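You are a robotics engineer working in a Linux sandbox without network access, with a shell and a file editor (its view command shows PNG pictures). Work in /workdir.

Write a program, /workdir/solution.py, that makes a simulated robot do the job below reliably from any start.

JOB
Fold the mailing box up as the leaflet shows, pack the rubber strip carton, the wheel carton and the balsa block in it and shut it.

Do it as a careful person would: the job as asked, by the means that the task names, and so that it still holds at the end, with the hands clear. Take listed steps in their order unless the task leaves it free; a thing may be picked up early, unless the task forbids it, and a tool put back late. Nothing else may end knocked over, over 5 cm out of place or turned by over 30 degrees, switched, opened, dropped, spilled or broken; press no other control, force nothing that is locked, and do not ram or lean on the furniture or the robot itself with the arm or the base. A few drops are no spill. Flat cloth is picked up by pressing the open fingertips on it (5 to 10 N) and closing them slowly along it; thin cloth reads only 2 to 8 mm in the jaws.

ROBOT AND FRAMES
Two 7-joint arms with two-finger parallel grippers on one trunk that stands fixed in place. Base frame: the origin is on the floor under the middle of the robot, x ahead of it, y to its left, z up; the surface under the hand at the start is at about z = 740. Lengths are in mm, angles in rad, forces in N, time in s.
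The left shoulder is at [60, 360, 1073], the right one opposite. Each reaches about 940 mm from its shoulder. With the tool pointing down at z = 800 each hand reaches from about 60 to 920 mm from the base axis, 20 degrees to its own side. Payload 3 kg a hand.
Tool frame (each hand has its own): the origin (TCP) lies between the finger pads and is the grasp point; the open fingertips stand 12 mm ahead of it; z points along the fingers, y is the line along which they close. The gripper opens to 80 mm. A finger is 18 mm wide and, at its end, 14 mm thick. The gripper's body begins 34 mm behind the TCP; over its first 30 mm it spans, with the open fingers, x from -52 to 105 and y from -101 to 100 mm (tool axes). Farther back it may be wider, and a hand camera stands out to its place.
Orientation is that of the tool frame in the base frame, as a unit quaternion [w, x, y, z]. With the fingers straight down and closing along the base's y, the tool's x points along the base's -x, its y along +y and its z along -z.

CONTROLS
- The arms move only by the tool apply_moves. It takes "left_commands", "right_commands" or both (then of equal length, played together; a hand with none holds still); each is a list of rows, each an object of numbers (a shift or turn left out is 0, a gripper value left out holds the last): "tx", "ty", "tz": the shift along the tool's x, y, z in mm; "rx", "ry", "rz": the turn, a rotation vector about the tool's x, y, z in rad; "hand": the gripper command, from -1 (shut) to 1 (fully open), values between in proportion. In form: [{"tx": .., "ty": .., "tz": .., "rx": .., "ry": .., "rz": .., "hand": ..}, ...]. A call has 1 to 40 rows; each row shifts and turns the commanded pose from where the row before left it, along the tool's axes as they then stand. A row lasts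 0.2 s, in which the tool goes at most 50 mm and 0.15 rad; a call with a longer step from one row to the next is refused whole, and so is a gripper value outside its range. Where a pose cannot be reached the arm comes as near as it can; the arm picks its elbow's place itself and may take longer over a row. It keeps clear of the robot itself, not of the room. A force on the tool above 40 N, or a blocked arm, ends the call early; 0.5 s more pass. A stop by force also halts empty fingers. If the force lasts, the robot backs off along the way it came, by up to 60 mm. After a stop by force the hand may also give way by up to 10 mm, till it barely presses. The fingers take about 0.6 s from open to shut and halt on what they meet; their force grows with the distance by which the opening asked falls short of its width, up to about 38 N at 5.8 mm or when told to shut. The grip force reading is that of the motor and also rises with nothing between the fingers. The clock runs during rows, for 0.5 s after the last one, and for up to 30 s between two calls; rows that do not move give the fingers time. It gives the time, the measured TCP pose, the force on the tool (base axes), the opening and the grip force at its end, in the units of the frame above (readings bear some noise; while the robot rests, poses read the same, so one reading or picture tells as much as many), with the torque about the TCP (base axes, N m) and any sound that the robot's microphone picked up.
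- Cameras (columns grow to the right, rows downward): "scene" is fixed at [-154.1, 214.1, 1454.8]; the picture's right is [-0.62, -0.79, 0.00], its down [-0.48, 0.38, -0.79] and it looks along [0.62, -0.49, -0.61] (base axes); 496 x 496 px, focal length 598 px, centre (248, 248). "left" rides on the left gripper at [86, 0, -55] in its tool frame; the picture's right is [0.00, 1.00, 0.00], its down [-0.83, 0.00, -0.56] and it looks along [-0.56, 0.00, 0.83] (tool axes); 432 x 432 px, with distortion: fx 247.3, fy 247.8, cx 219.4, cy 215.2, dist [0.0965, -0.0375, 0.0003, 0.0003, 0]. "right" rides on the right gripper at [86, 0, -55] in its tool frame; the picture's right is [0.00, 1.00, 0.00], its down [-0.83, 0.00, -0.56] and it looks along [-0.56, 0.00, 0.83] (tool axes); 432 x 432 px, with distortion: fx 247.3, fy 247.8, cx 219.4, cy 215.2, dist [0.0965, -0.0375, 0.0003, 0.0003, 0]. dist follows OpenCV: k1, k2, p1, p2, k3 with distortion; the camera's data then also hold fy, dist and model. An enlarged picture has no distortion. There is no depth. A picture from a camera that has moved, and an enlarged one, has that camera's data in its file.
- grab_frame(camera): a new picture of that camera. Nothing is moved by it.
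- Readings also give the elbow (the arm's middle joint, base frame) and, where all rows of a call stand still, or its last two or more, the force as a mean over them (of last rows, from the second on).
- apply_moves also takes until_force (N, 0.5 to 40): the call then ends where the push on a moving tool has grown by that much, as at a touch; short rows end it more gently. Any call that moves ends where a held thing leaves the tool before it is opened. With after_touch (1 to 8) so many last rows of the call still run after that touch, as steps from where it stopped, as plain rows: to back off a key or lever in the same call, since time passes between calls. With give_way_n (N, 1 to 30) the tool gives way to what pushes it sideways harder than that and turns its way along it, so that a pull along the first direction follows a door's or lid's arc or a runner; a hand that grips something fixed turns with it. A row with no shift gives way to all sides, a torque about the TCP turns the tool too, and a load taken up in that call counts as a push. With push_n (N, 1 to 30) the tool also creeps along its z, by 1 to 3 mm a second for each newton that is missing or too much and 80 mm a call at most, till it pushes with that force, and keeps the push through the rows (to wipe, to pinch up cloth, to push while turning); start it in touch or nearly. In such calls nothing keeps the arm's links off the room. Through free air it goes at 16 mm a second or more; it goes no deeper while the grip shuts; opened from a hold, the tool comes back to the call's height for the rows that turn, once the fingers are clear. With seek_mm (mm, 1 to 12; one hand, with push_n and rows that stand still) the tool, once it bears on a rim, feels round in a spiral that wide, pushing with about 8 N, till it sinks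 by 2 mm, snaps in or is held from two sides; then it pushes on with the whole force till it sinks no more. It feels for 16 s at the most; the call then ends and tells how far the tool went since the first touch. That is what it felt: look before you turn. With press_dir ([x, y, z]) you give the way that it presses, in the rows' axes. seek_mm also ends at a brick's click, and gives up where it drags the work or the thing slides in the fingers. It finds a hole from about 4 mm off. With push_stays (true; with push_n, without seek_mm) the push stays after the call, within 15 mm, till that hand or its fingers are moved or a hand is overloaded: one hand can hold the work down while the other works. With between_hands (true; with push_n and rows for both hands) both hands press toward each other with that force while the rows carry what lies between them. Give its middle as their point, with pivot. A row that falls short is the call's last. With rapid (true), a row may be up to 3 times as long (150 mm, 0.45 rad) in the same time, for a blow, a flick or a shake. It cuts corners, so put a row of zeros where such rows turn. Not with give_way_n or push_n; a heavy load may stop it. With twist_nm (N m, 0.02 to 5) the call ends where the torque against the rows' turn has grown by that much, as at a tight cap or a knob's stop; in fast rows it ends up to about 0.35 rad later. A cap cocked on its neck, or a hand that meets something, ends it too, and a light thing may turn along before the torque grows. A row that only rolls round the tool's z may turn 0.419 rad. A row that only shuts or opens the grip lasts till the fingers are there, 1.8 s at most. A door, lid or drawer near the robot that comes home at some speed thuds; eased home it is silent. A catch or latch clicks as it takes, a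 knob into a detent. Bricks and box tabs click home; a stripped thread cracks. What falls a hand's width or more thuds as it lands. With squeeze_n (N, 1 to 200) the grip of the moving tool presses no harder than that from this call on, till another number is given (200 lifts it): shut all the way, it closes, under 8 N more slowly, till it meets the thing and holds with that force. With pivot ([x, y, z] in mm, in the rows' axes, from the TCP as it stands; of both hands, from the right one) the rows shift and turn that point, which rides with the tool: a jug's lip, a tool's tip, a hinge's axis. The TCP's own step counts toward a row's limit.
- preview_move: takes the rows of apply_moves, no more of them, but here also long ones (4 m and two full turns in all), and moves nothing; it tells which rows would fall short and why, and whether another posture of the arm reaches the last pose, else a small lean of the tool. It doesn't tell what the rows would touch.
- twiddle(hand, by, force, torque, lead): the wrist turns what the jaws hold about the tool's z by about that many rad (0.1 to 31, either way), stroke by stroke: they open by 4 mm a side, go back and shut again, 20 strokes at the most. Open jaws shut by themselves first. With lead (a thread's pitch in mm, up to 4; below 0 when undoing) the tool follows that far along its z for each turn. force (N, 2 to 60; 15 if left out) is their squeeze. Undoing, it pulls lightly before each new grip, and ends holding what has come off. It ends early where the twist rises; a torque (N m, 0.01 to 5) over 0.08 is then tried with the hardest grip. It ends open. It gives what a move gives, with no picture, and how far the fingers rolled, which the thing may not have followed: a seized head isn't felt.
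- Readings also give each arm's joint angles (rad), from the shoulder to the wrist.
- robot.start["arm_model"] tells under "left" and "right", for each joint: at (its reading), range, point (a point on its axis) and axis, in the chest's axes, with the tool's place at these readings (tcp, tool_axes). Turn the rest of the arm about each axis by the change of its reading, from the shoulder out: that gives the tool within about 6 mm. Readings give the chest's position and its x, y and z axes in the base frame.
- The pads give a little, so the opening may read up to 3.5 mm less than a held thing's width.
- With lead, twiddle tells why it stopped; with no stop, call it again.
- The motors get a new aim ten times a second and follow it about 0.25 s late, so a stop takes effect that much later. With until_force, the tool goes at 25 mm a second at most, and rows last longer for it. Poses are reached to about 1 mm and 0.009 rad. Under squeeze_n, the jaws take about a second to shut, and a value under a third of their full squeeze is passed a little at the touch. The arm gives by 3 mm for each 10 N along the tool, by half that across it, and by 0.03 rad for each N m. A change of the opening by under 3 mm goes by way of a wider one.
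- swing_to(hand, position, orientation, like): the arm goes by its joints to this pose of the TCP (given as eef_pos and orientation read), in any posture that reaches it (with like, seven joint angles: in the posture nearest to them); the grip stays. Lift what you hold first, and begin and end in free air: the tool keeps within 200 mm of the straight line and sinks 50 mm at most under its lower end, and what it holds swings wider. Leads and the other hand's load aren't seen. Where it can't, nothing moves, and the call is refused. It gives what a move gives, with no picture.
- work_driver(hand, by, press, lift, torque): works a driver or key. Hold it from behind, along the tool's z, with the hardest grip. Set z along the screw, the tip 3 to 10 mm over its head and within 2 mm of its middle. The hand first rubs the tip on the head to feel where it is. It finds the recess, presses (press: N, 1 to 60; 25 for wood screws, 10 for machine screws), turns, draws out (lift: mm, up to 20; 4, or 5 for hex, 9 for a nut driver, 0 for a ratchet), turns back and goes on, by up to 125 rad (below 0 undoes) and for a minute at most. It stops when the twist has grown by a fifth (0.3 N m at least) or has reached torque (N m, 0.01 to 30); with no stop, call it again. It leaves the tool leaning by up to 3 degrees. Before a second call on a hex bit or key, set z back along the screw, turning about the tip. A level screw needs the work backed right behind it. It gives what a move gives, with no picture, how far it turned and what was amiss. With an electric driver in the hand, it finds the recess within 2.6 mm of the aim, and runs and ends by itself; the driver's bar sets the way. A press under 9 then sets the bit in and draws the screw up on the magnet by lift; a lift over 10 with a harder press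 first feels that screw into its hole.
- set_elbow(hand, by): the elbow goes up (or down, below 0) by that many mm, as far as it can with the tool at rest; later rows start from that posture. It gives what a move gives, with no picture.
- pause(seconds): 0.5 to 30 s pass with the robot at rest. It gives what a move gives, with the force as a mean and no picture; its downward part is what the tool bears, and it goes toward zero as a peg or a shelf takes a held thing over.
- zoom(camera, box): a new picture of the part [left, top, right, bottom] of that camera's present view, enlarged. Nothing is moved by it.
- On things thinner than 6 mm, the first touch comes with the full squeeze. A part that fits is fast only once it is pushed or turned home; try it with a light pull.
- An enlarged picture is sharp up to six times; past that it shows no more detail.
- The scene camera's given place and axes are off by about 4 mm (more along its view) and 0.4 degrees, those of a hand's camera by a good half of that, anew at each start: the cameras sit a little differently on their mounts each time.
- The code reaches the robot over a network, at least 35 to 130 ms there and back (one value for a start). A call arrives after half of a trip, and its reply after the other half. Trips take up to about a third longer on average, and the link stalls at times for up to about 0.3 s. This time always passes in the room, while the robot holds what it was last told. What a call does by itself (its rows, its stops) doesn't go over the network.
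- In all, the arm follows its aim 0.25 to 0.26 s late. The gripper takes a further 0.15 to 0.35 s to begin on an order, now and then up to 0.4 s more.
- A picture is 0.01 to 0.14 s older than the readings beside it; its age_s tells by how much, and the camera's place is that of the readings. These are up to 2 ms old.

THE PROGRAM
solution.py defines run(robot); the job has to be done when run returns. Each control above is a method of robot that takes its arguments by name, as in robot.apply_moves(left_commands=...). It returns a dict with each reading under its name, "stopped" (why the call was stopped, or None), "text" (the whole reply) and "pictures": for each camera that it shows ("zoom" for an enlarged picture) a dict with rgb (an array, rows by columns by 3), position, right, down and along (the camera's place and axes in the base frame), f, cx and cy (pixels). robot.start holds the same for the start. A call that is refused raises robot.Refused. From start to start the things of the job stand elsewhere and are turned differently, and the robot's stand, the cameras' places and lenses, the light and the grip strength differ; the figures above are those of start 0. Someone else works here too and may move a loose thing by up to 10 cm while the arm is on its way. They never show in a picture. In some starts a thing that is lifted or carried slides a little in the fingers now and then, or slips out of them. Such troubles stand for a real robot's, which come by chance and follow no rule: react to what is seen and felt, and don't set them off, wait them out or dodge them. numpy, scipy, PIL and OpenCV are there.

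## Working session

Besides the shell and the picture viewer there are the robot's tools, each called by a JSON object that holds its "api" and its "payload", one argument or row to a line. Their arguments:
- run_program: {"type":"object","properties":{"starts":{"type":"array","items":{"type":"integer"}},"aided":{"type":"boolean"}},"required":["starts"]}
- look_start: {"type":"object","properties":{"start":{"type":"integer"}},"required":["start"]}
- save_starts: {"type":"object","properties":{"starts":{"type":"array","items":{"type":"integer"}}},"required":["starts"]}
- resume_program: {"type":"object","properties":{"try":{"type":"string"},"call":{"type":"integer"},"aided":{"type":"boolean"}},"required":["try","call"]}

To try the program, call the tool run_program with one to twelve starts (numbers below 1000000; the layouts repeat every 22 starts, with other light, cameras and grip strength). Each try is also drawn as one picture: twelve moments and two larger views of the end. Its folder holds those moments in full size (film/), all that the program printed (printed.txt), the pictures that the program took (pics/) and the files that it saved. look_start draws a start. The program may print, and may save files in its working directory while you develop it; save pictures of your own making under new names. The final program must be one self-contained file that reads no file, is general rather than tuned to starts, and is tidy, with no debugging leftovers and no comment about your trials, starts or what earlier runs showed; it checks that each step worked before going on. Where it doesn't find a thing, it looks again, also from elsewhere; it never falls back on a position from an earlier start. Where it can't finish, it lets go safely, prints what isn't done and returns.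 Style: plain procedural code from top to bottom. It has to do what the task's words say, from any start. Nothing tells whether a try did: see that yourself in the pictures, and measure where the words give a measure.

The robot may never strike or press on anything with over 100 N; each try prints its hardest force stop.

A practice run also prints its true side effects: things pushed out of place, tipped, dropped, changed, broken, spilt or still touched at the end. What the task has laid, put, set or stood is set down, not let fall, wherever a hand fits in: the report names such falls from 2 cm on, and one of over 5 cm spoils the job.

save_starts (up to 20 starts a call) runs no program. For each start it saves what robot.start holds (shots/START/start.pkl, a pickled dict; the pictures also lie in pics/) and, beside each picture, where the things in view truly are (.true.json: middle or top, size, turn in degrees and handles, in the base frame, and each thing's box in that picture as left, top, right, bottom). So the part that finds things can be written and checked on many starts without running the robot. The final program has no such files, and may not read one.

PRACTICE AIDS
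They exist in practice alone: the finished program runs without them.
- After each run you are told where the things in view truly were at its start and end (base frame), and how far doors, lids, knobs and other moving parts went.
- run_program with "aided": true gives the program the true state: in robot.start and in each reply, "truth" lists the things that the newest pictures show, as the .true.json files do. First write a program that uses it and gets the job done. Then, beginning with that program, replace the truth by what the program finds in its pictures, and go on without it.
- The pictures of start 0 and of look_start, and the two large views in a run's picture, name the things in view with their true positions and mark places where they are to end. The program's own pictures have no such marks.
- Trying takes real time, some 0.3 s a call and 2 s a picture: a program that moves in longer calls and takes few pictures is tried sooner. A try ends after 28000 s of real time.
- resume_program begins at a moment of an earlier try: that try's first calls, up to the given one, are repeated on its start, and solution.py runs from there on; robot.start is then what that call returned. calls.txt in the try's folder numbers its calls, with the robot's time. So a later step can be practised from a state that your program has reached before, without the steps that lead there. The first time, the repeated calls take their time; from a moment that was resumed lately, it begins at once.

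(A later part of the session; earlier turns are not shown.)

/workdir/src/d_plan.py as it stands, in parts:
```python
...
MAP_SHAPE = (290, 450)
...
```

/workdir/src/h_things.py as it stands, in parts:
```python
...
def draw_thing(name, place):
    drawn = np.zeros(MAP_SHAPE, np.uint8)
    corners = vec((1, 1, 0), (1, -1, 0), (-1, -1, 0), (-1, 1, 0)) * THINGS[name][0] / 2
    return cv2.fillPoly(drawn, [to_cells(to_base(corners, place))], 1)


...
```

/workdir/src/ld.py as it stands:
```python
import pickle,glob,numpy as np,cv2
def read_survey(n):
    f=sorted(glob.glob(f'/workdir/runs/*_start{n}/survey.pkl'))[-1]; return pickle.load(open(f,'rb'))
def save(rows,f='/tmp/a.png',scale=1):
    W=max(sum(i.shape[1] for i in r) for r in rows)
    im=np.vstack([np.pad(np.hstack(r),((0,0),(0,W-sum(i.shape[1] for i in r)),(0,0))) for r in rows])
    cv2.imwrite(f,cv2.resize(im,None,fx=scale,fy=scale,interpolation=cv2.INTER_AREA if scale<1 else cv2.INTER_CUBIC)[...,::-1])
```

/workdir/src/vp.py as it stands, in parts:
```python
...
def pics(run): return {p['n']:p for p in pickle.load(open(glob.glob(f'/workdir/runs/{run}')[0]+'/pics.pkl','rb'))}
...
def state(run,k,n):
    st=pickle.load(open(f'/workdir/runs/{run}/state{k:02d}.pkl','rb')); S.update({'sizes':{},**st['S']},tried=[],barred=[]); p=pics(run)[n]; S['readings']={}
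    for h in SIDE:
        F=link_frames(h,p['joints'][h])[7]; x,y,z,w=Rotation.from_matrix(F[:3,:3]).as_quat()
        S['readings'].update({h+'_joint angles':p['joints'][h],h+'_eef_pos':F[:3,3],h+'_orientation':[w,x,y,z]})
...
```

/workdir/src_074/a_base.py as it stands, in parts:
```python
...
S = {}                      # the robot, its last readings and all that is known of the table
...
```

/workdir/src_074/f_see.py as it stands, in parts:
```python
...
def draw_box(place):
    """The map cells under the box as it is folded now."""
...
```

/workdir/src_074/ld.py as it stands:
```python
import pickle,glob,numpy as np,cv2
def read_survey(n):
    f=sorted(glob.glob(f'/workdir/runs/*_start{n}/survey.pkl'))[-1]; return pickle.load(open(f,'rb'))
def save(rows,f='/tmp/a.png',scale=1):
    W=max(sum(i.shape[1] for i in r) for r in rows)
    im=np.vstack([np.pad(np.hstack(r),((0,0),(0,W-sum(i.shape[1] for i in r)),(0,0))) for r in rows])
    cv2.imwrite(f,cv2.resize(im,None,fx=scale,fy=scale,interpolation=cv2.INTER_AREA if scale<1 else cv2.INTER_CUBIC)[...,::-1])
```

```bash
cd /workdir/src; cat l_pack.py m_lid.py; cat lg; cat vp.py
```

```text
# ---------------------------------------------------------------- packing

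GRASP = 7.0                 # fingertip height at which a thing is taken
CARRY = 71.0                # how far it is lifted to pass over the walls, even if it slides in the fingers


def between(start, end, share):
    return start[0] + share * (end[0] - start[0]), start[1] @ Rotation.from_rotvec(share * rotation_vector(start[1].T @ end[1])).as_matrix()


def spot_of(name):
    """The place in the box at which a thing is to lie."""
    return vec(*to_base(THINGS[name][1])[:2], S["box"][2] + THINGS[name][1][2])


def room_around(name):
    """A map of the distance to all that stands in the way of a thing or of the fingers that take it."""
    taken = np.any([taken_cells(set(S["things"]) - {name})] + [draw_thing(other, spot_of(other)) for other in S["packed"]], 0)
    return distance_from(cv2.polylines(taken.astype(np.uint8), [to_cells(to_base(np.c_[PANELS["bottom"][3], np.zeros(4)]))], True, 1))


def has_finger_room(name, point, rotation, opening, free):
    """Whether the open fingers come down beside a thing without meeting anything else."""
    fingers = to_base([point + way * (opening / 2 + 8) * rotation[:, 1] for way in (1, -1)], S["things"][name])
    return map_at(free, fingers).min() > 12


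def way_down(pose):
    """Poses that lead down to a pose. A leaning hand hovers farther back, so that its fingers hide nothing."""
    return [(pose[0] + HOVER * (UP - pose[1][:, 2] * [1, 1, 0]), pose[1]), raised(pose, 28), pose]


def pack_options(name):
    """The ways to take a thing across its width and to set it down at its spot in the box."""
    options, width, free = [], THINGS[name][0][1], room_around(name)
    for camera, yaw in ((0, 0), (0, 180), (180, 0), (180, 180)):
        place = spot_of(name) + [0, 0, yaw]
        grasp, put = tips_at(GRASP * UP, tool(camera), S["things"][name]), tips_at((GRASP + CARD) * UP, tool(camera), place)
        way = [between(raised(grasp, CARRY), raised(put, CARRY - CARD), share) for share in (0, 0.33, 0.67, 1)]
        turned = np.degrees(np.linalg.norm(rotation_vector(grasp[1].T @ put[1])))
        if turned < 160 and has_finger_room(name, GRASP * UP, tool(camera), width + 10, free):
            options.append(dict(poses=[raised(grasp, HOVER), grasp, *way, put], point=GRASP * UP, rotation=tool(camera), across=width,
                                opening=width + 20, place=place, cost=turned / 10, spare=[name, "bottom"]))
    return options, None


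def shift_options(name, place):
    """The ways to shift a thing just above the table. The hand may lean, and may hold it askew or by its ends."""
    options, free = [], room_around(name)
    for camera in range(0, 360, 15):
        askew, across = abs((camera + 45) % 90 - 45), THINGS[name][0][1 - round(camera / 90) % 2]
        for lean in (0, 20, 35):
            span = across / cos(askew) + (18 + lean / 2.5) * np.tan(np.radians(askew))
            rotation, opening = tool(camera, lean, camera + 180), min(span + 20, 80)
            point = (GRASP + lean / 12) * UP + lean / 5 * heading(camera)
            if askew < 40 and span < 72 and has_finger_room(name, point, rotation, opening, free):
                grasp = tips_at(point, rotation, S["things"][name])
                options.append(dict(poses=[*way_down(grasp), tips_at(point, rotation, place)], point=point, rotation=rotation,
                                    across=across, opening=opening, place=place, cost=(lean + span) / 3 + askew, spare=[name]))
    return options, None


def drag_options(name, place):
    """The ways to draw a thing a short way toward a place by its top, where no grasp reaches it."""
    here = S["things"][name]
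    options, way = [], vec(*(place - here)[:2], 0)
    way *= min(45 / np.linalg.norm(way), 1.2)
    for toward in range(120, 241, 10):
        for lean, nearer in ((0, 0), (25, 0), (42, 0), (42, 12))[:1 if is_in_box(here) else 4]:
            rotation = tool(toward + 180, lean, toward)
            height = THINGS[name][0][2] + CARD * is_in_box(here) + half_width(rotation, UP)
            point = height * UP - way / 9 + nearer * heading(toward)
            touch = tips_at(point, rotation, (*here[:2], 0))
            options.append(dict(poses=[*way_down(touch), (touch[0] + way, rotation)], point=point, rotation=rotation, way=way,
                                cost=lean / 3 + nearer, spare=[name, "bottom"]))
    return options, None


def tip_options(name):
    """The ways to tip a thing that stands on a side or an end over toward the side with more room, by its upper edge."""
    place, free = S["things"][name], room_around(name)
    ahead = max((1, -1), key=lambda sign: map_at(free, to_base([(x, sign * y, 0) for x in (-20, 20) for y in (20, 35, 50)], place)).mean())
    options = []
    for camera in (0, 90, 180, 270):
        edge = S["sizes"][name][1] / 2 - 11 + half_width(tool(camera), heading(90))
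        arc = [tips_at(vec(0, ahead * (edge + on), S["sizes"][name][2] - down), tool(camera), place)
               for on, down in ((0, 0), (14, 0), (26, 3), (38, 9))]
        options.append(dict(poses=[raised(arc[0], HOVER - S["sizes"][name][2]), *arc], rotation=tool(camera), spare=[name, "bottom"]))
    return options, None


def places_for_thing(name):
    """Places to which a thing can slide without touching anything, the handiest first."""
    now = S["things"][name]
    places = now + np.stack(np.meshgrid(np.arange(-240, 241, 15), np.arange(-240, 241, 15), [0]), -1).reshape(-1, 3)
    free = distance_from(taken_cells(set(S["things"]) - {name}) | draw_box(S["box"]))
    rim = to_base(vec(*[(x, y, 0) for x in (-0.5, 0, 0.5) for y in (-0.5, 0, 0.5)]) * THINGS[name][0], (0, 0, now[2]))[:, :2]
    least = np.minimum(map_at(free, now[:2] + rim) - 3, 8)
    for share in np.linspace(1, 0.1, 10):
        places = places[(map_at(free, (now + share * (places - now))[:, None, :2] + rim) >= least).all(1)]
    places = places[map_at(S["table"], places) > 48]
    reach = np.min([np.hypot(places[:, 0] - 60, places[:, 1] - 360 * side) for side in SIDE.values()], 0)
    cost = np.linalg.norm(places - now, axis=1) + 3 * np.maximum(reach - 720, 0)
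    return best_places(places, cost + 3 * np.maximum(80 - map_at(free, places), 0) + 2 * np.maximum(150 - map_at(S["clutter"][-1][1], places), 0), now)


def plan_for(name):
    """A way to pack a thing or, where an upright hand cannot take it, a way to shift it to where one can. Or None."""
    chosen, here = choose(*pack_options(name)), S["things"][name]
    if chosen is None and is_in_box(here):
        return choose(*drag_options(name, spot_of(name)))
    for place in places_for_thing(name) if chosen is None else []:
        S["things"][name] = place
        suits = choose(*pack_options(name))
        S["things"][name] = here
        chosen = suits and (choose(*shift_options(name, place)) or choose(*drag_options(name, place)))
        if chosen:
            break
    return chosen


def is_in_box(place):
    return (abs(to_box(vec(*place[:2], 0))[:2]) < [80, 66]).all()


def sight_thing(name, hand):
    """Finds a thing again from the hand that hovers over it. Tells whether it lies about where it was taken to be."""
    before = S["things"][name]
    place = search_thing(name, [take_picture(hand)], before, 160, 2)
    if place is None:
        find_thing(name, [look_from(before[:2], 440, BASE)])
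        return False
    place[2] = before[2] + (place[2] - before[2] + 90) % 180 - 90
    about_there = np.linalg.norm(place - before) < 20
    if not about_there or S["failures"] % 3 < 2:        # a grasp that keeps failing goes by the view from above
        S["things"][name] = place
    return about_there


def take(name, work):
    """Closes the hovering hand on a thing. Gives the pose in which it holds it."""
    hand, grasp = work["hand"], tips_at(work["point"], work["rotation"], S["things"][name])
    move(hand, [raised(grasp, 28)], grip=work["opening"])
    if move(hand, [grasp], step=5, until_force=5):
        raise RuntimeError(f"the fingers met something beside the {name}")
    set_grip(hand, 0)
    if not work["across"] - 5 < width_of(hand) < work["opening"] - 5:
        raise RuntimeError(f"the {name} is not between the fingers")
    return grasp


def bring(name, hand, poses):
    """Carries a held thing through poses. Should it slip out, it is looked for under the hand."""
    try:
        move(hand, poses, step=24)
    finally:
        S["things"][name] = vec(*pose_of(hand)[0][:2], S["things"][name][2])
    if width_of(hand) < 20:
        raise RuntimeError(f"the {name} has slipped out")


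def set_down(hand, pose, opening):
    move(hand, [raised(pose, -5)], step=3, until_force=3)
    set_grip(hand, opening)
    lift(hand)


def drag(name, work):
    """Draws a thing along with the fingertips pressed lightly on its top. It lags a little behind them."""
    hand, place = work["hand"], S["things"][name]
    press(hand, tips_at(work["point"], work["rotation"], (*place[:2], 0)), 6, 7)
    S["things"][name] = place + 0.7 * work["way"]
    move(hand, [(S["aim"][hand][0] + work["way"], S["aim"][hand][1])], step=6)
    move(hand, way_down(S["aim"][hand])[1::-1])


def lay_flat(name):
    """Looks straight down on a thing that may have fallen, and tips it over if it stands on a side or an end."""
    for _ in range(8):
        before = S["things"][name]
        pictures = [look_from(before[:2], 280, BASE)]
        S["things"][name] = search_thing(name, pictures, before, 160, 2)
        if S["things"][name] is None:
            S["things"][name] = before
            find_thing(name, pictures)
        if np.linalg.norm((S["things"][name] - before)[:2]) > 15:
            continue
        if S["sizes"][name] == THINGS[name][0]:
            return
        work = get_ready(tip_options, name)[0]
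        hand, arc = work["hand"], work["poses"][1:]
        move(hand, [raised(work["poses"][0], -45)], grip=0)
        if not move(hand, [raised(arc[0], THINGS[name][0][2] + 7 - S["sizes"][name][2])], step=4, until_force=2):
            lift(hand)
            return
        bear_down(hand, 7)
        move(hand, [raised(pose, S["aim"][hand][0][2] - arc[0][0][2]) for pose in arc[1:]], step=4)
        lift(hand)
        find_box()
    raise RuntimeError(f"the {name} does not lie flat")


def put_in_box(name, work, grasp):
    """Lifts a held thing over the wall and sets it down at its spot; if that is not free, it goes back to where it lay."""
    hand, (over, put) = work["hand"], work["poses"][-2:]
    bring(name, hand, [raised(grasp, CARRY), over])
    if move(hand, [raised(put, 14)], step=5, until_force=8):
        bring(name, hand, [over, raised(grasp, CARRY), raised(grasp, 14)])
        set_down(hand, grasp, work["opening"])
        raise RuntimeError(f"the {name} does not go into its place")
    set_down(hand, put, work["across"] + 6)
    picture = take_picture(hand)
    find_box()
    seen = search_thing(name, [picture], work["place"], 110, 2)
    if seen is None or not is_in_box(seen):
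        raise RuntimeError(f"the {name} is not to be seen in the box")


def pack(name):
    """Packs a thing. One that an upright hand cannot take where it lies is first shifted to a handier place."""
    if S["failures"]:
        S["sizes"][name] = THINGS[name][0]
        lay_flat(name)
    for _ in range(9):
        chosen = plan_for(name)
        if (chosen is None or "way" in chosen[0]) and np.linalg.norm((S["things"][name] - spot_of(name))[:2]) < 10:
            break
        if chosen:
            go(chosen)
        work = (chosen or get_ready(pack_options, name))[0]
        if not sight_thing(name, work["hand"]):
            continue
        if "way" in work:
            drag(name, work)
        elif is_in_box(work["place"]):
            put_in_box(name, work, take(name, work))
            break
        else:
            bring(name, work["hand"], [raised(take(name, work), 6), raised(work["poses"][-1], 6)])
            set_down(work["hand"], work["poses"][-1], work["opening"])
    else:
        raise RuntimeError(f"the {name} does not stay where it is seen")
    del S["things"][name]
    S["packed"].append(name)


# ---------------------------------------------------------------- the lid

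def on_lid(back, slope, along):
    """A point (y, z) of the lid's outer face, with the back wall at an angle and the lid at a slope to the table."""
    return vec(79, 1.5) + 45 * heading(back)[:2] + along * heading(slope)[:2] + 1.5 * heading(slope - 90)[:2]


def on_flap(slope, flap):
    """The point of the flap's outer face at which it is pushed, with the back wall against its ears."""
    return vec(82, 46.5) + 148 * heading(slope)[:2] + 29 * heading(slope + flap)[:2] + 1.5 * heading(slope + flap - 90)[:2]


def finger_pose(option, y, z, lean):
    """An open hand that leans away from the box, with the near corners of its fingertips at a point (y, z)."""
    away = option["away"]
    return tips_at(vec(option["at"], y + away * 9 * cos(lean), z - 9 * sin(lean)), turn(heading(180), away * lean) @ option["rotation"])


def lid_options():
    """One hand works the lid with one finger while the rest of it passes beside the box; the other is at the front wall."""
    works = [dict(at=125 * sx, away=1, pair=sx, rotation=tool(camera), spare=list(PANELS)) for sx in SIDES for camera in (90, -90)]
    holds = [dict(at=25 * sx, away=-1, pair=sx, rotation=tool(-90), spare=list(PANELS)) for sx in SIDES]
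    for work in works:
        ways = (305, HOVER, 0), (305, 21, 0), (230, 110, 0), (155, 150, 0), (300, 55, 25), (215, 90, 25), (124, 122, 25), (126, 9, 25), (20, 53, 25)
        work["poses"] = [finger_pose(work, *way) for way in ways]
    for hold in holds:
        hold["poses"] = [finger_pose(hold, *way) for way in ((-110, HOVER, 40), (-80.5, 39, 40), (-116, 105, 15), (-57, 88, 15), (-63, 55, 15))]
    return works, holds


def raise_lid(work):
    """Lifts the lid by its flap, gets behind it, swings it upright and then raises the back wall by their crease."""
    hand = work["hand"]

    def round_crease(ways):
        return [finger_pose(work, 124 + radius * cos(angle), 1.5 + radius * sin(angle), lean) for radius, angle, lean in ways]

    move(hand, [finger_pose(work, 305, 21, 0)], grip=80)
    move(hand, round_crease([(166, 7.3, 0), (153, 9.5, 0)]), step=6, rest=2)
    S["angles"]["lid"] = max(S["angles"]["lid"], 25.0)
    move(hand, round_crease([(152, angle, 0) for angle in (15, 25, 35, 45, 55, 65, 78)]), step=12, rest=3)
    move(hand, round_crease([(156, 60, 0), (170, 40, 0), (200, 25, 15), (190, 16, 25)]), step=25)
    move(hand, round_crease([(125, angle, 25) for angle in (18, 30, 45)] + [(124, 60, 25), (123, 75, 25), (122, 89, 25)]), step=12, rest=3)
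    move(hand, [finger_pose(work, y, z, 25) for y, z in ((123, 70), (126, 30), (130, 9.5))], step=15)
    bite = 0                                    # the finger lifts the crease by friction, so it has to bear on it
    for y in np.arange(126, 112, -2.5):
        move(hand, [finger_pose(work, y, 9.5, 25)], step=3, rest=3)
        if force_on(hand)[1] > 4:
            bite = 126 - y
            break
    S["angles"].update({"back wall": 50.0, "lid": 45.0})
    arc = (8, 86, 1), (20, 86, 1), (35, 88, 0.9), (50, 98, 0.7), (65, 113, 0.5), (82, 130, 0.4)
    move(hand, [finger_pose(work, *on_lid(back, slope, 8) - [share * bite, 0], 25) for back, slope, share in arc], step=5, rest=3)
    move(hand, [finger_pose(work, y, z, 25) for y, z in ((100, 50), (120, 42), (122, 70))], step=12)


def shut_lid():
    """Brings the lid over, tucks its flap in behind the inner wall and presses it home."""
    chosen = work, hold = get_ready(lid_options)
    hand, other = work["hand"], hold["hand"]
    glance(chosen)
    move(other, [finger_pose(hold, -92, 39, 40)], grip=80)
    move(other, [finger_pose(hold, -80.5, 39, 40)], step=4)
    raise_lid(work)
    shapes = (47, 93, 35), (65, 112, 38), (80, 127, 46), (86, 139, 54), (86, 152, 62)
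    move(hand, [finger_pose(work, *on_lid(*shape), 25) for shape in shapes], step=5, rest=4)
    if np.linalg.norm(force_on(hand)) > 14:
        raise RuntimeError("the lid does not come over")
    move(other, [finger_pose(hold, -110, 42, 40), finger_pose(hold, -116, 105, 15), finger_pose(hold, *on_flap(152, 35), 15)], step=20)
    shapes = (152, 50), (152, 65), (151, 80), (150, 95), (150, 106)
    move(other, [finger_pose(hold, *on_flap(*shape), 15) for shape in shapes], step=4, rest=2)
    for slope in range(152, 167, 2):            # the lid is pressed down ahead of the flap's finger, or that would push the box away
        move(hand, [finger_pose(work, *on_lid(86, slope + 3, 62), 25)], step=3)
        move(other, [finger_pose(hold, *on_flap(slope, 106), 15)], step=3)
    move(hand, [finger_pose(work, *on_lid(86, 172, 62), 25)], step=3, rest=2)
    move(other, [finger_pose(hold, -82, 60, 15), finger_pose(hold, -110, 75, 25), hold["poses"][0]], step=15)
    bear_down(hand, 13)
    home = tips_of(hand)[2] < 53.5
    move(hand, [finger_pose(work, 35, 66, 25), finger_pose(work, 135, 75, 25)], step=20)      # clear of a lid that springs back
    lift(hand, 200)
    picture = look_from(vec(0, 0), 420)
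    fit_box([picture])
    colours, shown = from_above(picture, to_base(grid_points((-70, -55), (36, 28), CELL, 48 - TABLE)))
    if not home or not shown.any() or (colours[shown][:, 0] > -0.22).mean() > 0.05:     # the things or the table still show
        raise RuntimeError("the lid does not stay shut")
    S["angles"].update({"back wall": 90.0, "lid": 90.0, "flap": 90.0})
#!/bin/sh
# lg RUN FROM TO [width] [sed-expr to drop]: compact log between call numbers; angles only when changed
python3 - "$@" <<'P'
import sys,re
run,a,b=sys.argv[1],int(sys.argv[2]),int(sys.argv[3]); w=int(sys.argv[4]) if len(sys.argv)>4 else 170
last={}
for l in open(f'/workdir/runs/{run}/log.txt'):
    m=re.match(r'\[(\d+) \d+s\]',l)
    if not m or not a<=int(m[1])<=b: continue
    l=m[1]+l[m.end():].rstrip()
    for x,y in (('box off',''),('other F','o'),(' tilt 0',''),(' z 0',''),(' z 1',''),(' . ',' '),(' tips','')): l=l.replace(x,y)
    if ' F [' in l:
        def f(m):
            if last.get(m[1])==m[2]: return ''
            last[m[1]]=m[2]; return m[0]
        l=re.sub(r'\b(LS|RS|LF|RF|LB|RB|FW|WT|IW|BW|LID|LW|RW|FL)(-?\d+)',f,l)
        l=re.sub(r'-?\d+\.\d*',lambda m:str(round(float(m[0]))) ,l) if w!=171 else l
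    print(re.sub(r' +',' ',l).replace('[ ','[').replace(' ]',']')[:w])
P
import sys; sys.path.insert(0,'/workdir/src')
exec(open('/workdir/src/vt.py').read())
TN={'left wing':'left lid wing','right wing':'right lid wing','flap':'lid flap'}
def pics(run): return {p['n']:p for p in pickle.load(open(glob.glob(f'/workdir/runs/{run}')[0]+'/pics.pkl','rb'))}
def setup(p,true_box=False,true_angles=False):
    S.update(mounts=p['mounts'],angles=dict(p['angles']),things=dict(p['things']),box=None if p['box'] is None else p['box'].copy(),packed=[],tried=[],barred=[],sizes={})
    t=p['T'].get('mailing box')
    if true_box: S['box']=vec(*t['centre'][:2],t['yaw'])
    if true_angles:
        for k in PANELS:
            q=p['T'].get('mailing box '+TN.get(k,k))
            if q: S['angles'][k]=q['now']
    return prepare(p,p['hand'],p['joints'])
def overlay(p,P,k=2,edges=True):
    im=cv2.resize(p['rgb'],None,fx=k,fy=k,interpolation=cv2.INTER_CUBIC)
    if edges and S['box'] is not None:
        E=box_edges(); E=E[unhidden(P,E[:,0])]
        for e,q in zip(E,project(P,to_base(E[:,0]))): cv2.circle(im,tuple(np.round((q+.5)*k*16-8).astype(int)),int(1.2*16),(255,0,0) if e[2].any() else (0,0,255),-1,cv2.LINE_AA,4)
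    cv2.putText(im,f"{p['n']} {p['hand']}",(5,20),0,0.7,(0,120,0),2); return im[:int(300*k)]
def state(run,k,n):
    st=pickle.load(open(f'/workdir/runs/{run}/state{k:02d}.pkl','rb')); S.update({'sizes':{},**st['S']},tried=[],barred=[]); p=pics(run)[n]; S['readings']={}
    for h in SIDE:
        F=link_frames(h,p['joints'][h])[7]; x,y,z,w=Rotation.from_matrix(F[:3,:3]).as_quat()
        S['readings'].update({h+'_joint angles':p['joints'][h],h+'_eef_pos':F[:3,3],h+'_orientation':[w,x,y,z]})
if __name__=='__main__' and len(sys.argv)>2:
    A=pics(sys.argv[1]); ims=[]
    for n in sys.argv[2:]:
        p=A[int(n)]; ims.append(overlay(p,setup(p,True),1.5))
    save([ims[i:i+2] for i in range(0,len(ims),2)])
```

```bash
cd /workdir/src; ./lg 079_start55 275 330; echo; ./lg 079_start56 185 250; grep "SHORT" ../runs/079_start56/log.txt | head -12
```

```text
276 fit 0.99 (181, 183) moved [-0.5 -1.1 -0.3] [0.4 1.5] yaw 0.4
276 thing rubber strip carton [441.3 220. 192.] score 0.80 err [0.3 -1.] 1
276 thing rubber strip carton [444. 222.3 192.] score 0.92 err [3. 1.3] 1
276 done pack the rubber strip carton cpu 3 LS89 RS90 LF90 RF90 LB95 RB95 FW89 WT80 IW98 [0.4 1.5] yaw 0.4
276 ===== 9 pack the wheel carton
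276 go l0@0,0 r-
280 thing wheel carton [302. -22. 160.] score 0.70 err [-2. -1.] -3
281 l [-178 -174 34] F [0 0 0] w 65 | o [-1 0 0] | LS89 RS90 LF90 RF90 LB95 RB95 FW89 WT80 IW98 | [0 2] yaw 0
282 l [-179 -172 7] F [-1 0 1] w 65 | o [1 0 0] | | [0 2] yaw 0
283 l [-178 -172 6] F [1 0 0] w 44 | o [0 0 1] | | [0 2] yaw 0
284 l [-43 -17 77] F [0 0 0] w 44 | o [0 0 -1] | | [0 2] yaw 0
285 l [-45 -18 24] F [0 0 0] w 44 | o [0 0 0] | | [0 2] yaw 0
286 STOP apply_moves stopped in row 7 (left hand): the force on the tool changed by as much as was asked; the commanded pose now li
286 l [-44 -18 10] F [0 0 -1] w 44 | o [0 1 0] | | [0 2] yaw 0
287 l [-44 -18 9] F [1 0 0] w 51 | o [0 0 0] | | [-2 1] yaw 0
289 l [-45 -19 129] F [0 0 0] w 51 | o [0 0 0] | | [-2 1] yaw 0
290 go r0@0,120 l-
294 fit 0.99 (182, 183) moved [-3.7 -0. -0.3] [1.9 0.3] yaw 0.6
294 thing wheel carton [408. 143.1 96.] score 0.82 err [0. -8.9] -5
294 thing wheel carton [407.5 154.3 100.] score 0.84 err [-0.5 2.3] -1
294 done pack the wheel carton cpu 3 LS89 RS90 LF90 RF90 LB95 RB95 FW89 WT80 IW98 [1.9 0.3] yaw 0.6
294 ===== 10 pack the balsa block
294 go r180@0,0 l-
296 thing balsa block [540. -168. 16.] score 0.62 err [-2. -1.] 2
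297 r [37 -356 35] F [0 1 0] w 55 | o [0 0 0] | | [2 0] yaw 1
298 STOP apply_moves stopped in row 3 (right hand): the force on the tool changed by as much as was asked; the commanded pose now l
298 r [36 -356 30] F [0 0 1] w 55 | o [1 0 0] | | [2 0] yaw 1
298 PRINT pack the balsa block: the fingers met something beside the balsa block
300 r [36 -357 129] F [-1 0 0] w 55 | o [0 1 1] | | [2 0] yaw 1
300 go l90@0,120 r-
303 fit 0.99 (146, 147) moved [0.8 -0.7 -0.1] [1.2 1.1] yaw 0.8
303 go l0@540,-168 r-
305 thing balsa block [542. -166. 12.] score 0.72 (75, 35, 25) z 752.0 err [0. 1.] -2
305 go r0@0,0 l-
309 thing balsa block [548. -168. 16.] score 0.45 (75, 25, 35) z 752.0 err [6. -1.] 2
310 r [43 -357 35] F [0 1 0] w 55 | o [0 1 -1] | | [1 1] yaw 1
311 STOP apply_moves stopped in row 3 (right hand): the force on the tool changed by as much as was asked; the commanded pose now l
311 r [44 -357 30] F [0 1 1] w 55 | o [0 0 0] | | [1 1] yaw 1
311 PRINT pack the balsa block: the fingers met something beside the balsa block
313 r [45 -355 130] F [0 1 0] w 55 | o [0 0 0] | | [1 1] yaw 1
313 go l-180@0,120 r-
316 fit 0.98 (180, 183) moved [1. 0.1 0.] [0.3 1.2] yaw 0.7
316 go r-90@548,-168 l-
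319 thing balsa block [542. -166. 12.] score 0.78 (75, 35, 25) z 752.0 err [0. 1.] -2
319 go l0@0,0 r-
323 thing balsa block [550. -166. 12.] score 0.40 (75, 25, 35) z 752.0 err [8. 1.] -2
324 l [39 -353 35] F [0 0 0] w 55 | o [0 0 0] | | [0 1] yaw 1
325 STOP apply_moves stopped in row 6 (left hand): the force on the tool changed by as much as was asked; the commanded pose now li
325 l [37 -355 12] F [1 1 1] w 55 | o [-1 0 0] | | [0 1] yaw 1
325 PRINT pack the balsa block: the fingers met something beside the balsa block
327 l [39 -353 129] F [2 0 -1] w 55 | o [1 0 0] | | [0 1] yaw 1
327 go r0@0,120 l-

185 l [74 51 27] F [0 0 0] w 0 | o [-1 0 16] | LS82 RS82 LF87 RF88 LB96 RB162 | [0 1] yaw 0
186 l [74 51 27] F [-1 0 -1] w 0 | o [-2 0 15] | | [0 1] yaw 0
187 l [83 97 34] F [0 0 0] w 0 | o [-2 0 15] | RB96 | [0 1] yaw 0
189 l [84 97 131] F [-1 -1 -1] w 0 | o [0 -1 15] | | [0 1] yaw 0
191 r [1 -61 131] F [0 0 0] w 20 | o [0 0 0] | | [0 1] yaw 0
191 go l-90@0,45 r-
194 fit 1.0 (152, 152) moved [-1. -0.2 0.] [1. 0.2] yaw -0.3
194 angle right back ear 97.0 score 0.13 | LS82 RS82 LF87 RF88 LB96 RB96
194 done fold in the right back ear cpu 2 LS82 RS82 LF87 RF88 LB96 RB96 [1. 0.2] yaw -0.3
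194 ===== 7 roll in the front wall
194 go r0@-25 l90@96,50
198 fit 0.87 (132, 151) moved [1.9 0.2 0.3] [-0.7 1.] yaw -0.6
199 l [96 50 72] F [0 0 0] w 44 | o [0 0 0] | | [-1 1] yaw -1
200 l [96 51 22] F [0 -1 0] w 44 | o [0 0 0] | | [-1 1] yaw -1
201 l [96 51 22] F [0 0 0] w 2 | o [0 -1 0] | RS90 | [-1 1] yaw -1
202 l [96 50 22] F [1 2 7] w 2 | o [-1 0 0] | | [0 0] yaw -1
203 l [96 50 22] F [0 2 15] w 2 | o [0 -1 0] | | [0 0] yaw -1
204 l [96 50 22] F [1 2 18] w 2 | o [0 -1 0] | | [0 0] yaw -1
206 SHORT right hand out of reach, approached as far as the arm can: row 7 (row 7: joint 4 at its end (1 is at the shoulder); short by 22.0 mm and 0.0 rad)
206 r [-133 -50 56] F [0 0 1] w 0 | o [0 2 18] | | [0 0] yaw -1
206 PRINT roll in the front wall: the right hand fell short
207 l [96 50 22] F [0 0 1] w 16 | o [0 0 0] | RS83 | [0 0] yaw 0
209 r [-133 -50 130] F [0 0 0] w 0 | o [0 -1 0] | | [0 0] yaw 0
211 l [96 51 130] F [0 0 -1] w 16 | o [0 0 0] | | [0 0] yaw 0
211 go l-90@0,45 r-
214 fit 0.98 (164, 168) moved [-0.8 -1.7 -0.] [1.2 0.7] yaw 0.4
214 go r180@-25 l90@96,50
218 fit 0.86 (143, 166) moved [0.3 0.7 -0.] [0.6 0.3] yaw 0.4
219 l [95 51 73] F [-1 0 0] w 44 | o [0 0 0] | | [1 0] yaw 0
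220 l [96 51 23] F [0 0 0] w 44 | o [0 -1 1] | | [1 0] yaw 0
221 l [96 51 23] F [0 -1 1] w 3 | o [0 0 0] | RS90 | [-1 0] yaw 0
222 l [96 50 23] F [1 4 11] w 3 | o [0 0 0] | | [0 -1] yaw 0
223 l [96 50 23] F [0 1 15] w 3 | o [0 0 -1] | | [0 -1] yaw 0
224 l [96 50 23] F [1 -2 16] w 3 | o [0 0 0] | | [0 -1] yaw 0
225 l [96 50 23] F [0 2 20] w 3 | o [0 0 0] | | [0 -1] yaw 0
227 SHORT right hand out of reach, approached as far as the arm can: row 7 (row 7: joint 4 at its end (1 is at the shoulder); short by 24.0 mm and 0.0 rad)
227 r [-134 -49 58] F [0 1 0] w 0 | o [-1 3 19] | | [0 -1] yaw 0
227 PRINT roll in the front wall: the right hand fell short
228 l [96 50 23] F [0 0 0] w 16 | o [1 1 1] | RS83 | [0 -1] yaw 0
230 r [-133 -51 130] F [0 0 0] w 0 | o [1 0 0] | | [0 -1] yaw 0
232 l [97 51 130] F [0 0 0] w 16 | o [1 -1 -1] | | [0 -1] yaw 0
232 go r90@0,45 l-
235 fit 0.85 (142, 167) moved [1.3 -0.8 0.3] [-1.2 -0.1] yaw 0.1
235 go r0@-25 l90@96,50
239 fit 0.79 (121, 153) moved [-0.2 -1.1 0.3] [-0.4 0.7] yaw -0.2
240 l [96 50 73] F [1 1 1] w 44 | o [0 0 0] | | [0 1] yaw 0
241 l [96 50 23] F [-1 0 0] w 44 | o [-1 -1 0] | | [0 1] yaw 0
242 l [97 50 23] F [1 0 0] w 2 | o [0 0 1] | RS90 | [0 1] yaw 0
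243 l [96 50 23] F [0 2 8] w 2 | o [0 0 0] | | [0 1] yaw 0
244 l [96 50 23] F [-1 2 16] w 2 | o [0 -1 0] | | [0 1] yaw 0
245 l [96 50 23] F [1 -1 19] w 2 | o [-1 0 0] | | [0 1] yaw 0
247 SHORT right hand out of reach, approached as far as the arm can: row 7 (row 7: joint 4 at its end (1 is at the shoulder); short by 21.0 mm and 0.0 rad)
247 r [-133 -49 56] F [0 0 0] w 0 | o [2 0 18] | | [0 0] yaw 0
247 PRINT roll in the front wall: the right hand fell short
248 l [96 50 23] F [0 0 1] w 16 | o [0 0 -1] | RS83 | [0 1] yaw 0
250 SHORT right hand out of reach, approached as far as the arm can: row 1 (row 1: joint 4 at its end (1 is at the shoulder); short by 9.0 mm and 0.0 rad)
250 r [-133 -49 59] F [0 0 0] w 0 | o [1 1 -1] | | [0 1] yaw 0
[206 412s] SHORT right hand out of reach, approached as far as the arm can: row 7 (row 7: joint 4 at its end (1 is at the shoulder); short by 22.0 mm and 0.0 rad)
[227 445s] SHORT right hand out of reach, approached as far as the arm can: row 7 (row 7: joint 4 at its end (1 is at the shoulder); short by 24.0 mm and 0.0 rad)
[247 481s] SHORT right hand out of reach, approached as far as the arm can: row 7 (row 7: joint 4 at its end (1 is at the shoulder); short by 21.0 mm and 0.0 rad)
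[250 483s] SHORT right hand out of reach, approached as far as the arm can: row 1 (row 1: joint 4 at its end (1 is at the shoulder); short by 9.0 mm and 0.0 rad)
[270 509s] SHORT right hand out of reach, approached as far as the arm can: row 7 (row 7: joint 4 at its end (1 is at the shoulder); short by 21.0 mm and 0.0 rad)
[290 540s] SHORT right hand out of reach, approached as far as the arm can: row 7 (row 7: joint 4 at its end (1 is at the shoulder); short by 21.0 mm and 0.0 rad)
[292 542s] SHORT right hand would fall short: row 1 (row 1: joint 4 at its end (1 is at the shoulder); short by 9.0 mm and 0.0 rad; another posture of the arm reaches the last pose)
[293 542s] SHORT right hand would fall short: row 1 (row 1: joint 4 at its end (1 is at the shoulder); short by 9.0 mm and 0.0 rad; another posture of the arm reaches the last pose)
[294 542s] SHORT right hand would fall short: row 1 (row 1: joint 4 at its end (1 is at the shoulder); short by 9.0 mm and 0.0 rad; another posture of the arm reaches the last pose)
[295 542s] SHORT right hand would fall short: row 1 (row 1: joint 4 at its end (1 is at the shoulder); short by 9.0 mm and 0.0 rad; another posture of the arm reaches the last pose)
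[296 542s] SHORT right hand would fall short: row 1, 3 (row 1: joint 4 at its end (1 is at the shoulder); short by 9.0 mm and 0.0 rad; another posture of the arm reaches the last pose)
[297 542s] SHORT right hand would fall short: row 1, 2, 3 (row 1: joint 4 at its end (1 is at the shoulder); short by 9.0 mm and 0.0 rad; another posture of the arm reaches the last pose)
```

```bash
cd /workdir/src; cat vt.py; sed -n 296,300p ../runs/079_start55/calls.txt | cut -c1-400; ./lg 079_start55 327 434 | grep -v "^[0-9]* go\|fit" | cut -c1-140; python3 vp.py 079_start55 296 305 309 323
```

```text
from ld import *
ns=globals()
for f in 'a_base b_arm c_model d_plan e_move f_see g_find h_things i_look j_carry k_fold l_pack m_lid n_run'.split():
    try: exec(open(f'/workdir/src/{f}.py').read(),ns)
    except FileNotFoundError: pass
np.set_printoptions(precision=2,suppress=True,linewidth=170)
LAY=sorted(int(f.split('_start')[1].split('/')[0]) for f in glob.glob('/workdir/runs/*/survey.pkl')); LAY=sorted(set(LAY))
def load(n):
    d=read_survey(n); S.update(mounts={h:np.zeros(6) for h in SIDE},angles={k:0.0 for k in PANELS},things={},box=None,packed=[],tried=[],barred=[],sizes={},failures=0)
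    t=d['T']['mailing box']; d['box']=vec(*t['centre'][:2],t['yaw'])
    d['P']=[prepare(p,p['hand'],p['joints']) for p in d['pics']]; return d
296 569.0 s grab_frame
297 571.0 s apply_moves
298 572.2 s apply_moves
299 572.3 s preview_move
300 573.6 s apply_moves
327 l [39 -353 129] F [2 0 -1] w 55 | o [1 0 0] | LS89 RS90 LF90 RF90 LB95 RB95 FW89 WT80 IW98 | [0 1] yaw 1
337 thing balsa block [544. -166. 12.] score 0.73 (75, 35, 25) z 752.0 err [2. 1.] -2
341 thing balsa block [548. -168. 16.] score 0.43 (75, 25, 35) z 752.0 err [6. -1.] 2
342 r [45 -359 36] F [0 0 0] w 55 | o [1 0 0] | | [2 0] yaw 1
343 STOP apply_moves stopped in row 3 (right hand): the force on the tool changed by as much as was asked; the commanded pose now l
343 r [44 -359 30] F [-1 0 1] w 55 | o [0 0 0] | | [2 0] yaw 1
343 PRINT pack the balsa block: the fingers met something beside the balsa block
345 r [44 -361 130] F [0 0 0] w 55 | o [0 0 1] | | [2 0] yaw 1
352 thing balsa block [542. -166. 16.] score 0.73 (75, 35, 25) z 752.0 err [0. 1.] 2
354 thing balsa block [542. -168. 16.] score 0.65 (75, 35, 25) z 752.0 err [0. -1.] 2
355 l [38 -357 37] F [0 0 0] w 55 | o [0 1 -1] | | [2 1] yaw 1
356 STOP apply_moves stopped in row 3 (left hand): the force on the tool changed by as much as was asked; the commanded pose now li
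356 l [39 -357 30] F [0 0 0] w 55 | o [0 0 1] | | [2 1] yaw 1
356 PRINT pack the balsa block: the fingers met something beside the balsa block
358 l [39 -354 128] F [0 1 0] w 55 | o [0 -1 0] | | [2 1] yaw 1
368 thing balsa block [544. -166. 12.] score 0.71 (75, 35, 25) z 752.0 err [2. 1.] -2
372 thing balsa block [536. -170. 16.] score 0.59 (75, 25, 35) z 752.0 err [-6. -3.] 2
373 r [41 -355 35] F [0 0 0] w 55 | o [0 0 0] | | [2 0] yaw 1
374 STOP apply_moves stopped in row 6 (right hand): the force on the tool changed by as much as was asked; the commanded pose now l
374 r [41 -355 12] F [-1 0 2] w 55 | o [1 1 0] | | [2 0] yaw 1
374 PRINT pack the balsa block: the fingers met something beside the balsa block
376 r [42 -356 132] F [0 0 0] w 55 | o [1 0 0] | | [2 0] yaw 1
382 thing balsa block [540. -168. 16.] score 0.78 (75, 35, 25) z 752.0 err [-2. -1.] 2
386 thing balsa block [550. -166. 12.] score 0.42 (75, 25, 35) z 752.0 err [8. 1.] -2
387 l [43 -355 36] F [0 0 1] w 55 | o [0 1 0] | | [0 1] yaw 1
388 STOP apply_moves stopped in row 6 (left hand): the force on the tool changed by as much as was asked; the commanded pose now li
388 l [45 -356 12] F [1 1 1] w 55 | o [-1 -1 0] | | [0 1] yaw 1
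388 PRINT pack the balsa block: the fingers met something beside the balsa block
390 l [44 -357 129] F [-1 0 0] w 55 | o [0 0 0] | | [0 1] yaw 1
400 thing balsa block [542. -166. 12.] score 0.74 (75, 35, 25) z 752.0 err [0. 1.] -2
404 thing balsa block [542. -168. 16.] score 0.60 (75, 35, 25) z 752.0 err [0. -1.] 2
405 r [38 -356 35] F [0 0 0] w 55 | o [0 0 0] | | [2 1] yaw 1
406 STOP apply_moves stopped in row 3 (right hand): the force on the tool changed by as much as was asked; the commanded pose now l
406 r [38 -356 30] F [0 1 0] w 55 | o [0 0 -1] | | [2 1] yaw 1
406 PRINT pack the balsa block: the fingers met something beside the balsa block
408 r [37 -356 131] F [-1 0 1] w 55 | o [0 -1 0] | | [2 1] yaw 1
414 thing balsa block [540. -166. 12.] score 0.79 (75, 35, 25) z 752.0 err [-2. 1.] -2
418 thing balsa block [542. -168. 16.] score 0.63 (75, 35, 25) z 752.0 err [0. -1.] 2
419 l [36 -355 34] F [0 0 1] w 55 | o [0 -1 1] | | [1 1] yaw 1
420 STOP apply_moves stopped in row 6 (left hand): the force on the tool changed by as much as was asked; the commanded pose now li
420 l [37 -354 12] F [0 0 0] w 55 | o [0 0 -1] | | [1 1] yaw 1
420 PRINT pack the balsa block: the fingers met something beside the balsa block
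422 l [37 -352 129] F [0 0 -1] w 55 | o [0 0 0] | | [1 1] yaw 1
427 thing balsa block [540. -168. 16.] score 0.78 (75, 35, 25) z 752.0 err [-2. -1.] 2
429 thing balsa block [548. -168. 12.] score 0.48 (75, 25, 35) z 752.0 err [6. -1.] -2
430 r [43 -358 34] F [0 0 0] w 55 | o [-1 0 1] | | [1 1] yaw 1
431 STOP apply_moves stopped in row 3 (right hand): the force on the tool changed by as much as was asked; the commanded pose now l
431 r [44 -358 30] F [0 0 0] w 55 | o [0 1 0] | | [1 1] yaw 1
431 PRINT pack the balsa block: the fingers met something beside the balsa block
431 FAILED pack the balsa block cpu 40 LS89 RS90 LF90 RF90 LB95 RB95 FW89 WT80 IW98 [1.1 1.] yaw 0.8
433 r [45 -356 130] F [-1 0 0] w 55 | o [0 0 1] | | [1 1] yaw 1
434 PRINT Not done: pack the balsa block, crease the left wing, crease the right wing, crease the flap, shut the lid
```

View /workdir/runs/079_start55/film.png

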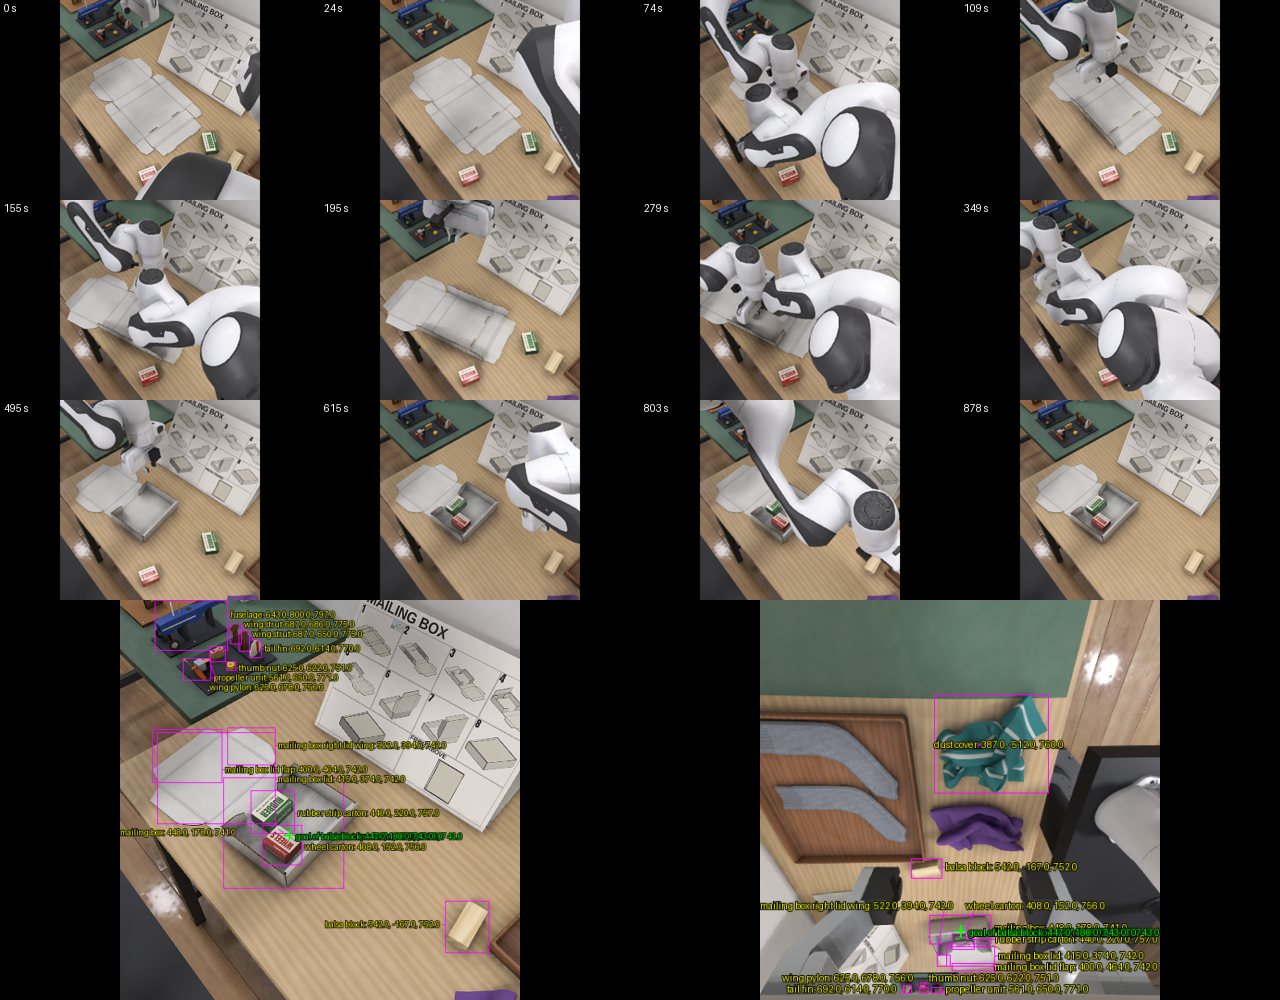

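```bash
cd /workdir/src; cat ld.py vmap.py; cat > /tmp/v1.py <<'E'
exec(open('/workdir/src/vp.py').read().split("if __name__")[0])
A=pics('079_start55'); state('079_start55',10,296)
m=np.zeros((*MAP_SHAPE,3),np.uint8); m[...,1]=(S['table']>0)*90; m[S['clutter'][0][1]==0]=(200,0,0); m[S['clutter'][1][1]==0]=(255,128,0); m[S['clutter'][2][1]==0]=(255,255,0)
for k,p in S['things'].items(): m[draw_thing(k,p)>0]=(0,200,255)
m[draw_box(S['box'])>0]=255
m=cv2.resize(m[::-1,::-1],None,fx=1.5,fy=1.5,interpolation=0)
ims=[]
for n in (305,296):
    p=A[n]; ims.append(cv2.resize(p['rgb'],None,fx=1.5,fy=1.5,interpolation=cv2.INTER_CUBIC)[:435])
save([ims,[m]])
E
python3 /tmp/v1.py; grep -n "def save" -A8 ld.py
```

```text
import pickle,glob,numpy as np,cv2
def read_survey(n):
    f=sorted(glob.glob(f'/workdir/runs/*_start{n}/survey.pkl'))[-1]; return pickle.load(open(f,'rb'))
def save(rows,f='/tmp/a.png',scale=1):
    W=max(sum(i.shape[1] for i in r) for r in rows)
    im=np.vstack([np.pad(np.hstack(r),((0,0),(0,W-sum(i.shape[1] for i in r)),(0,0))) for r in rows])
    cv2.imwrite(f,cv2.resize(im,None,fx=scale,fy=scale,interpolation=cv2.INTER_AREA if scale<1 else cv2.INTER_CUBIC)[...,::-1])
import sys,time; sys.path.insert(0,'/workdir/src')
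exec(open('/workdir/src/vt.py').read())
sys.path.insert(0,'/workdir/dev'); from truths import truth; ims=[]
for n in LAY:
    d=load(n); S['box']=d['box']; fit_box(d['P'][2:],True); t0=time.time()
    for name in THINGS:
        t=d['T'][name]; S['things'][name]=vec(*t['centre'][:2],t['yaw'])
    map_table(d['P'])
    pts=grid_points(MAP_CORNER,MAP_SHAPE,CELL,0)
    acc=np.zeros(MAP_SHAPE+(3,)); w=np.zeros(MAP_SHAPE)
    for p in d['P']:
        k=in_view(p,pts)*(500/np.linalg.norm(pts-p['position'],axis=-1))**8; acc+=k[...,None]*sample(p['rgb'],project(p,pts)); w+=k
    im=(acc/np.maximum(w,1e-9)[...,None]).astype(np.uint8).copy()
    for m,c in ((S['table']>0,(0,255,0)),(S['clutter'][0][1]==0,(0,0,255)),(S['clutter'][1][1]==0,(255,0,0))):
        cv2.drawContours(im,cv2.findContours(m.astype(np.uint8),cv2.RETR_LIST,cv2.CHAIN_APPROX_NONE)[0],-1,c,1)
    t=d['T'].get('box leaflet') or truth(n).get('box leaflet') or dict(centre=[0,0],size=[1,1,1],yaw=0); cv2.polylines(im,[to_cells(to_base(vec((1,1,0),(1,-1,0),(-1,-1,0),(-1,1,0))*t['size']/2,(*t['centre'][:2],t['yaw'])))],True,(255,255,0))
    ims.append(im[:250][::-1,::-1]); print(n,round(time.time()-t0,1),end='; ')
save([ims[i:i+4] for i in range(0,13,4)])
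4:def save(rows,f='/tmp/a.png',scale=1):
5-    W=max(sum(i.shape[1] for i in r) for r in rows)
6-    im=np.vstack([np.pad(np.hstack(r),((0,0),(0,W-sum(i.shape[1] for i in r)),(0,0))) for r in rows])
7-    cv2.imwrite(f,cv2.resize(im,None,fx=scale,fy=scale,interpolation=cv2.INTER_AREA if scale<1 else cv2.INTER_CUBIC)[...,::-1])
```

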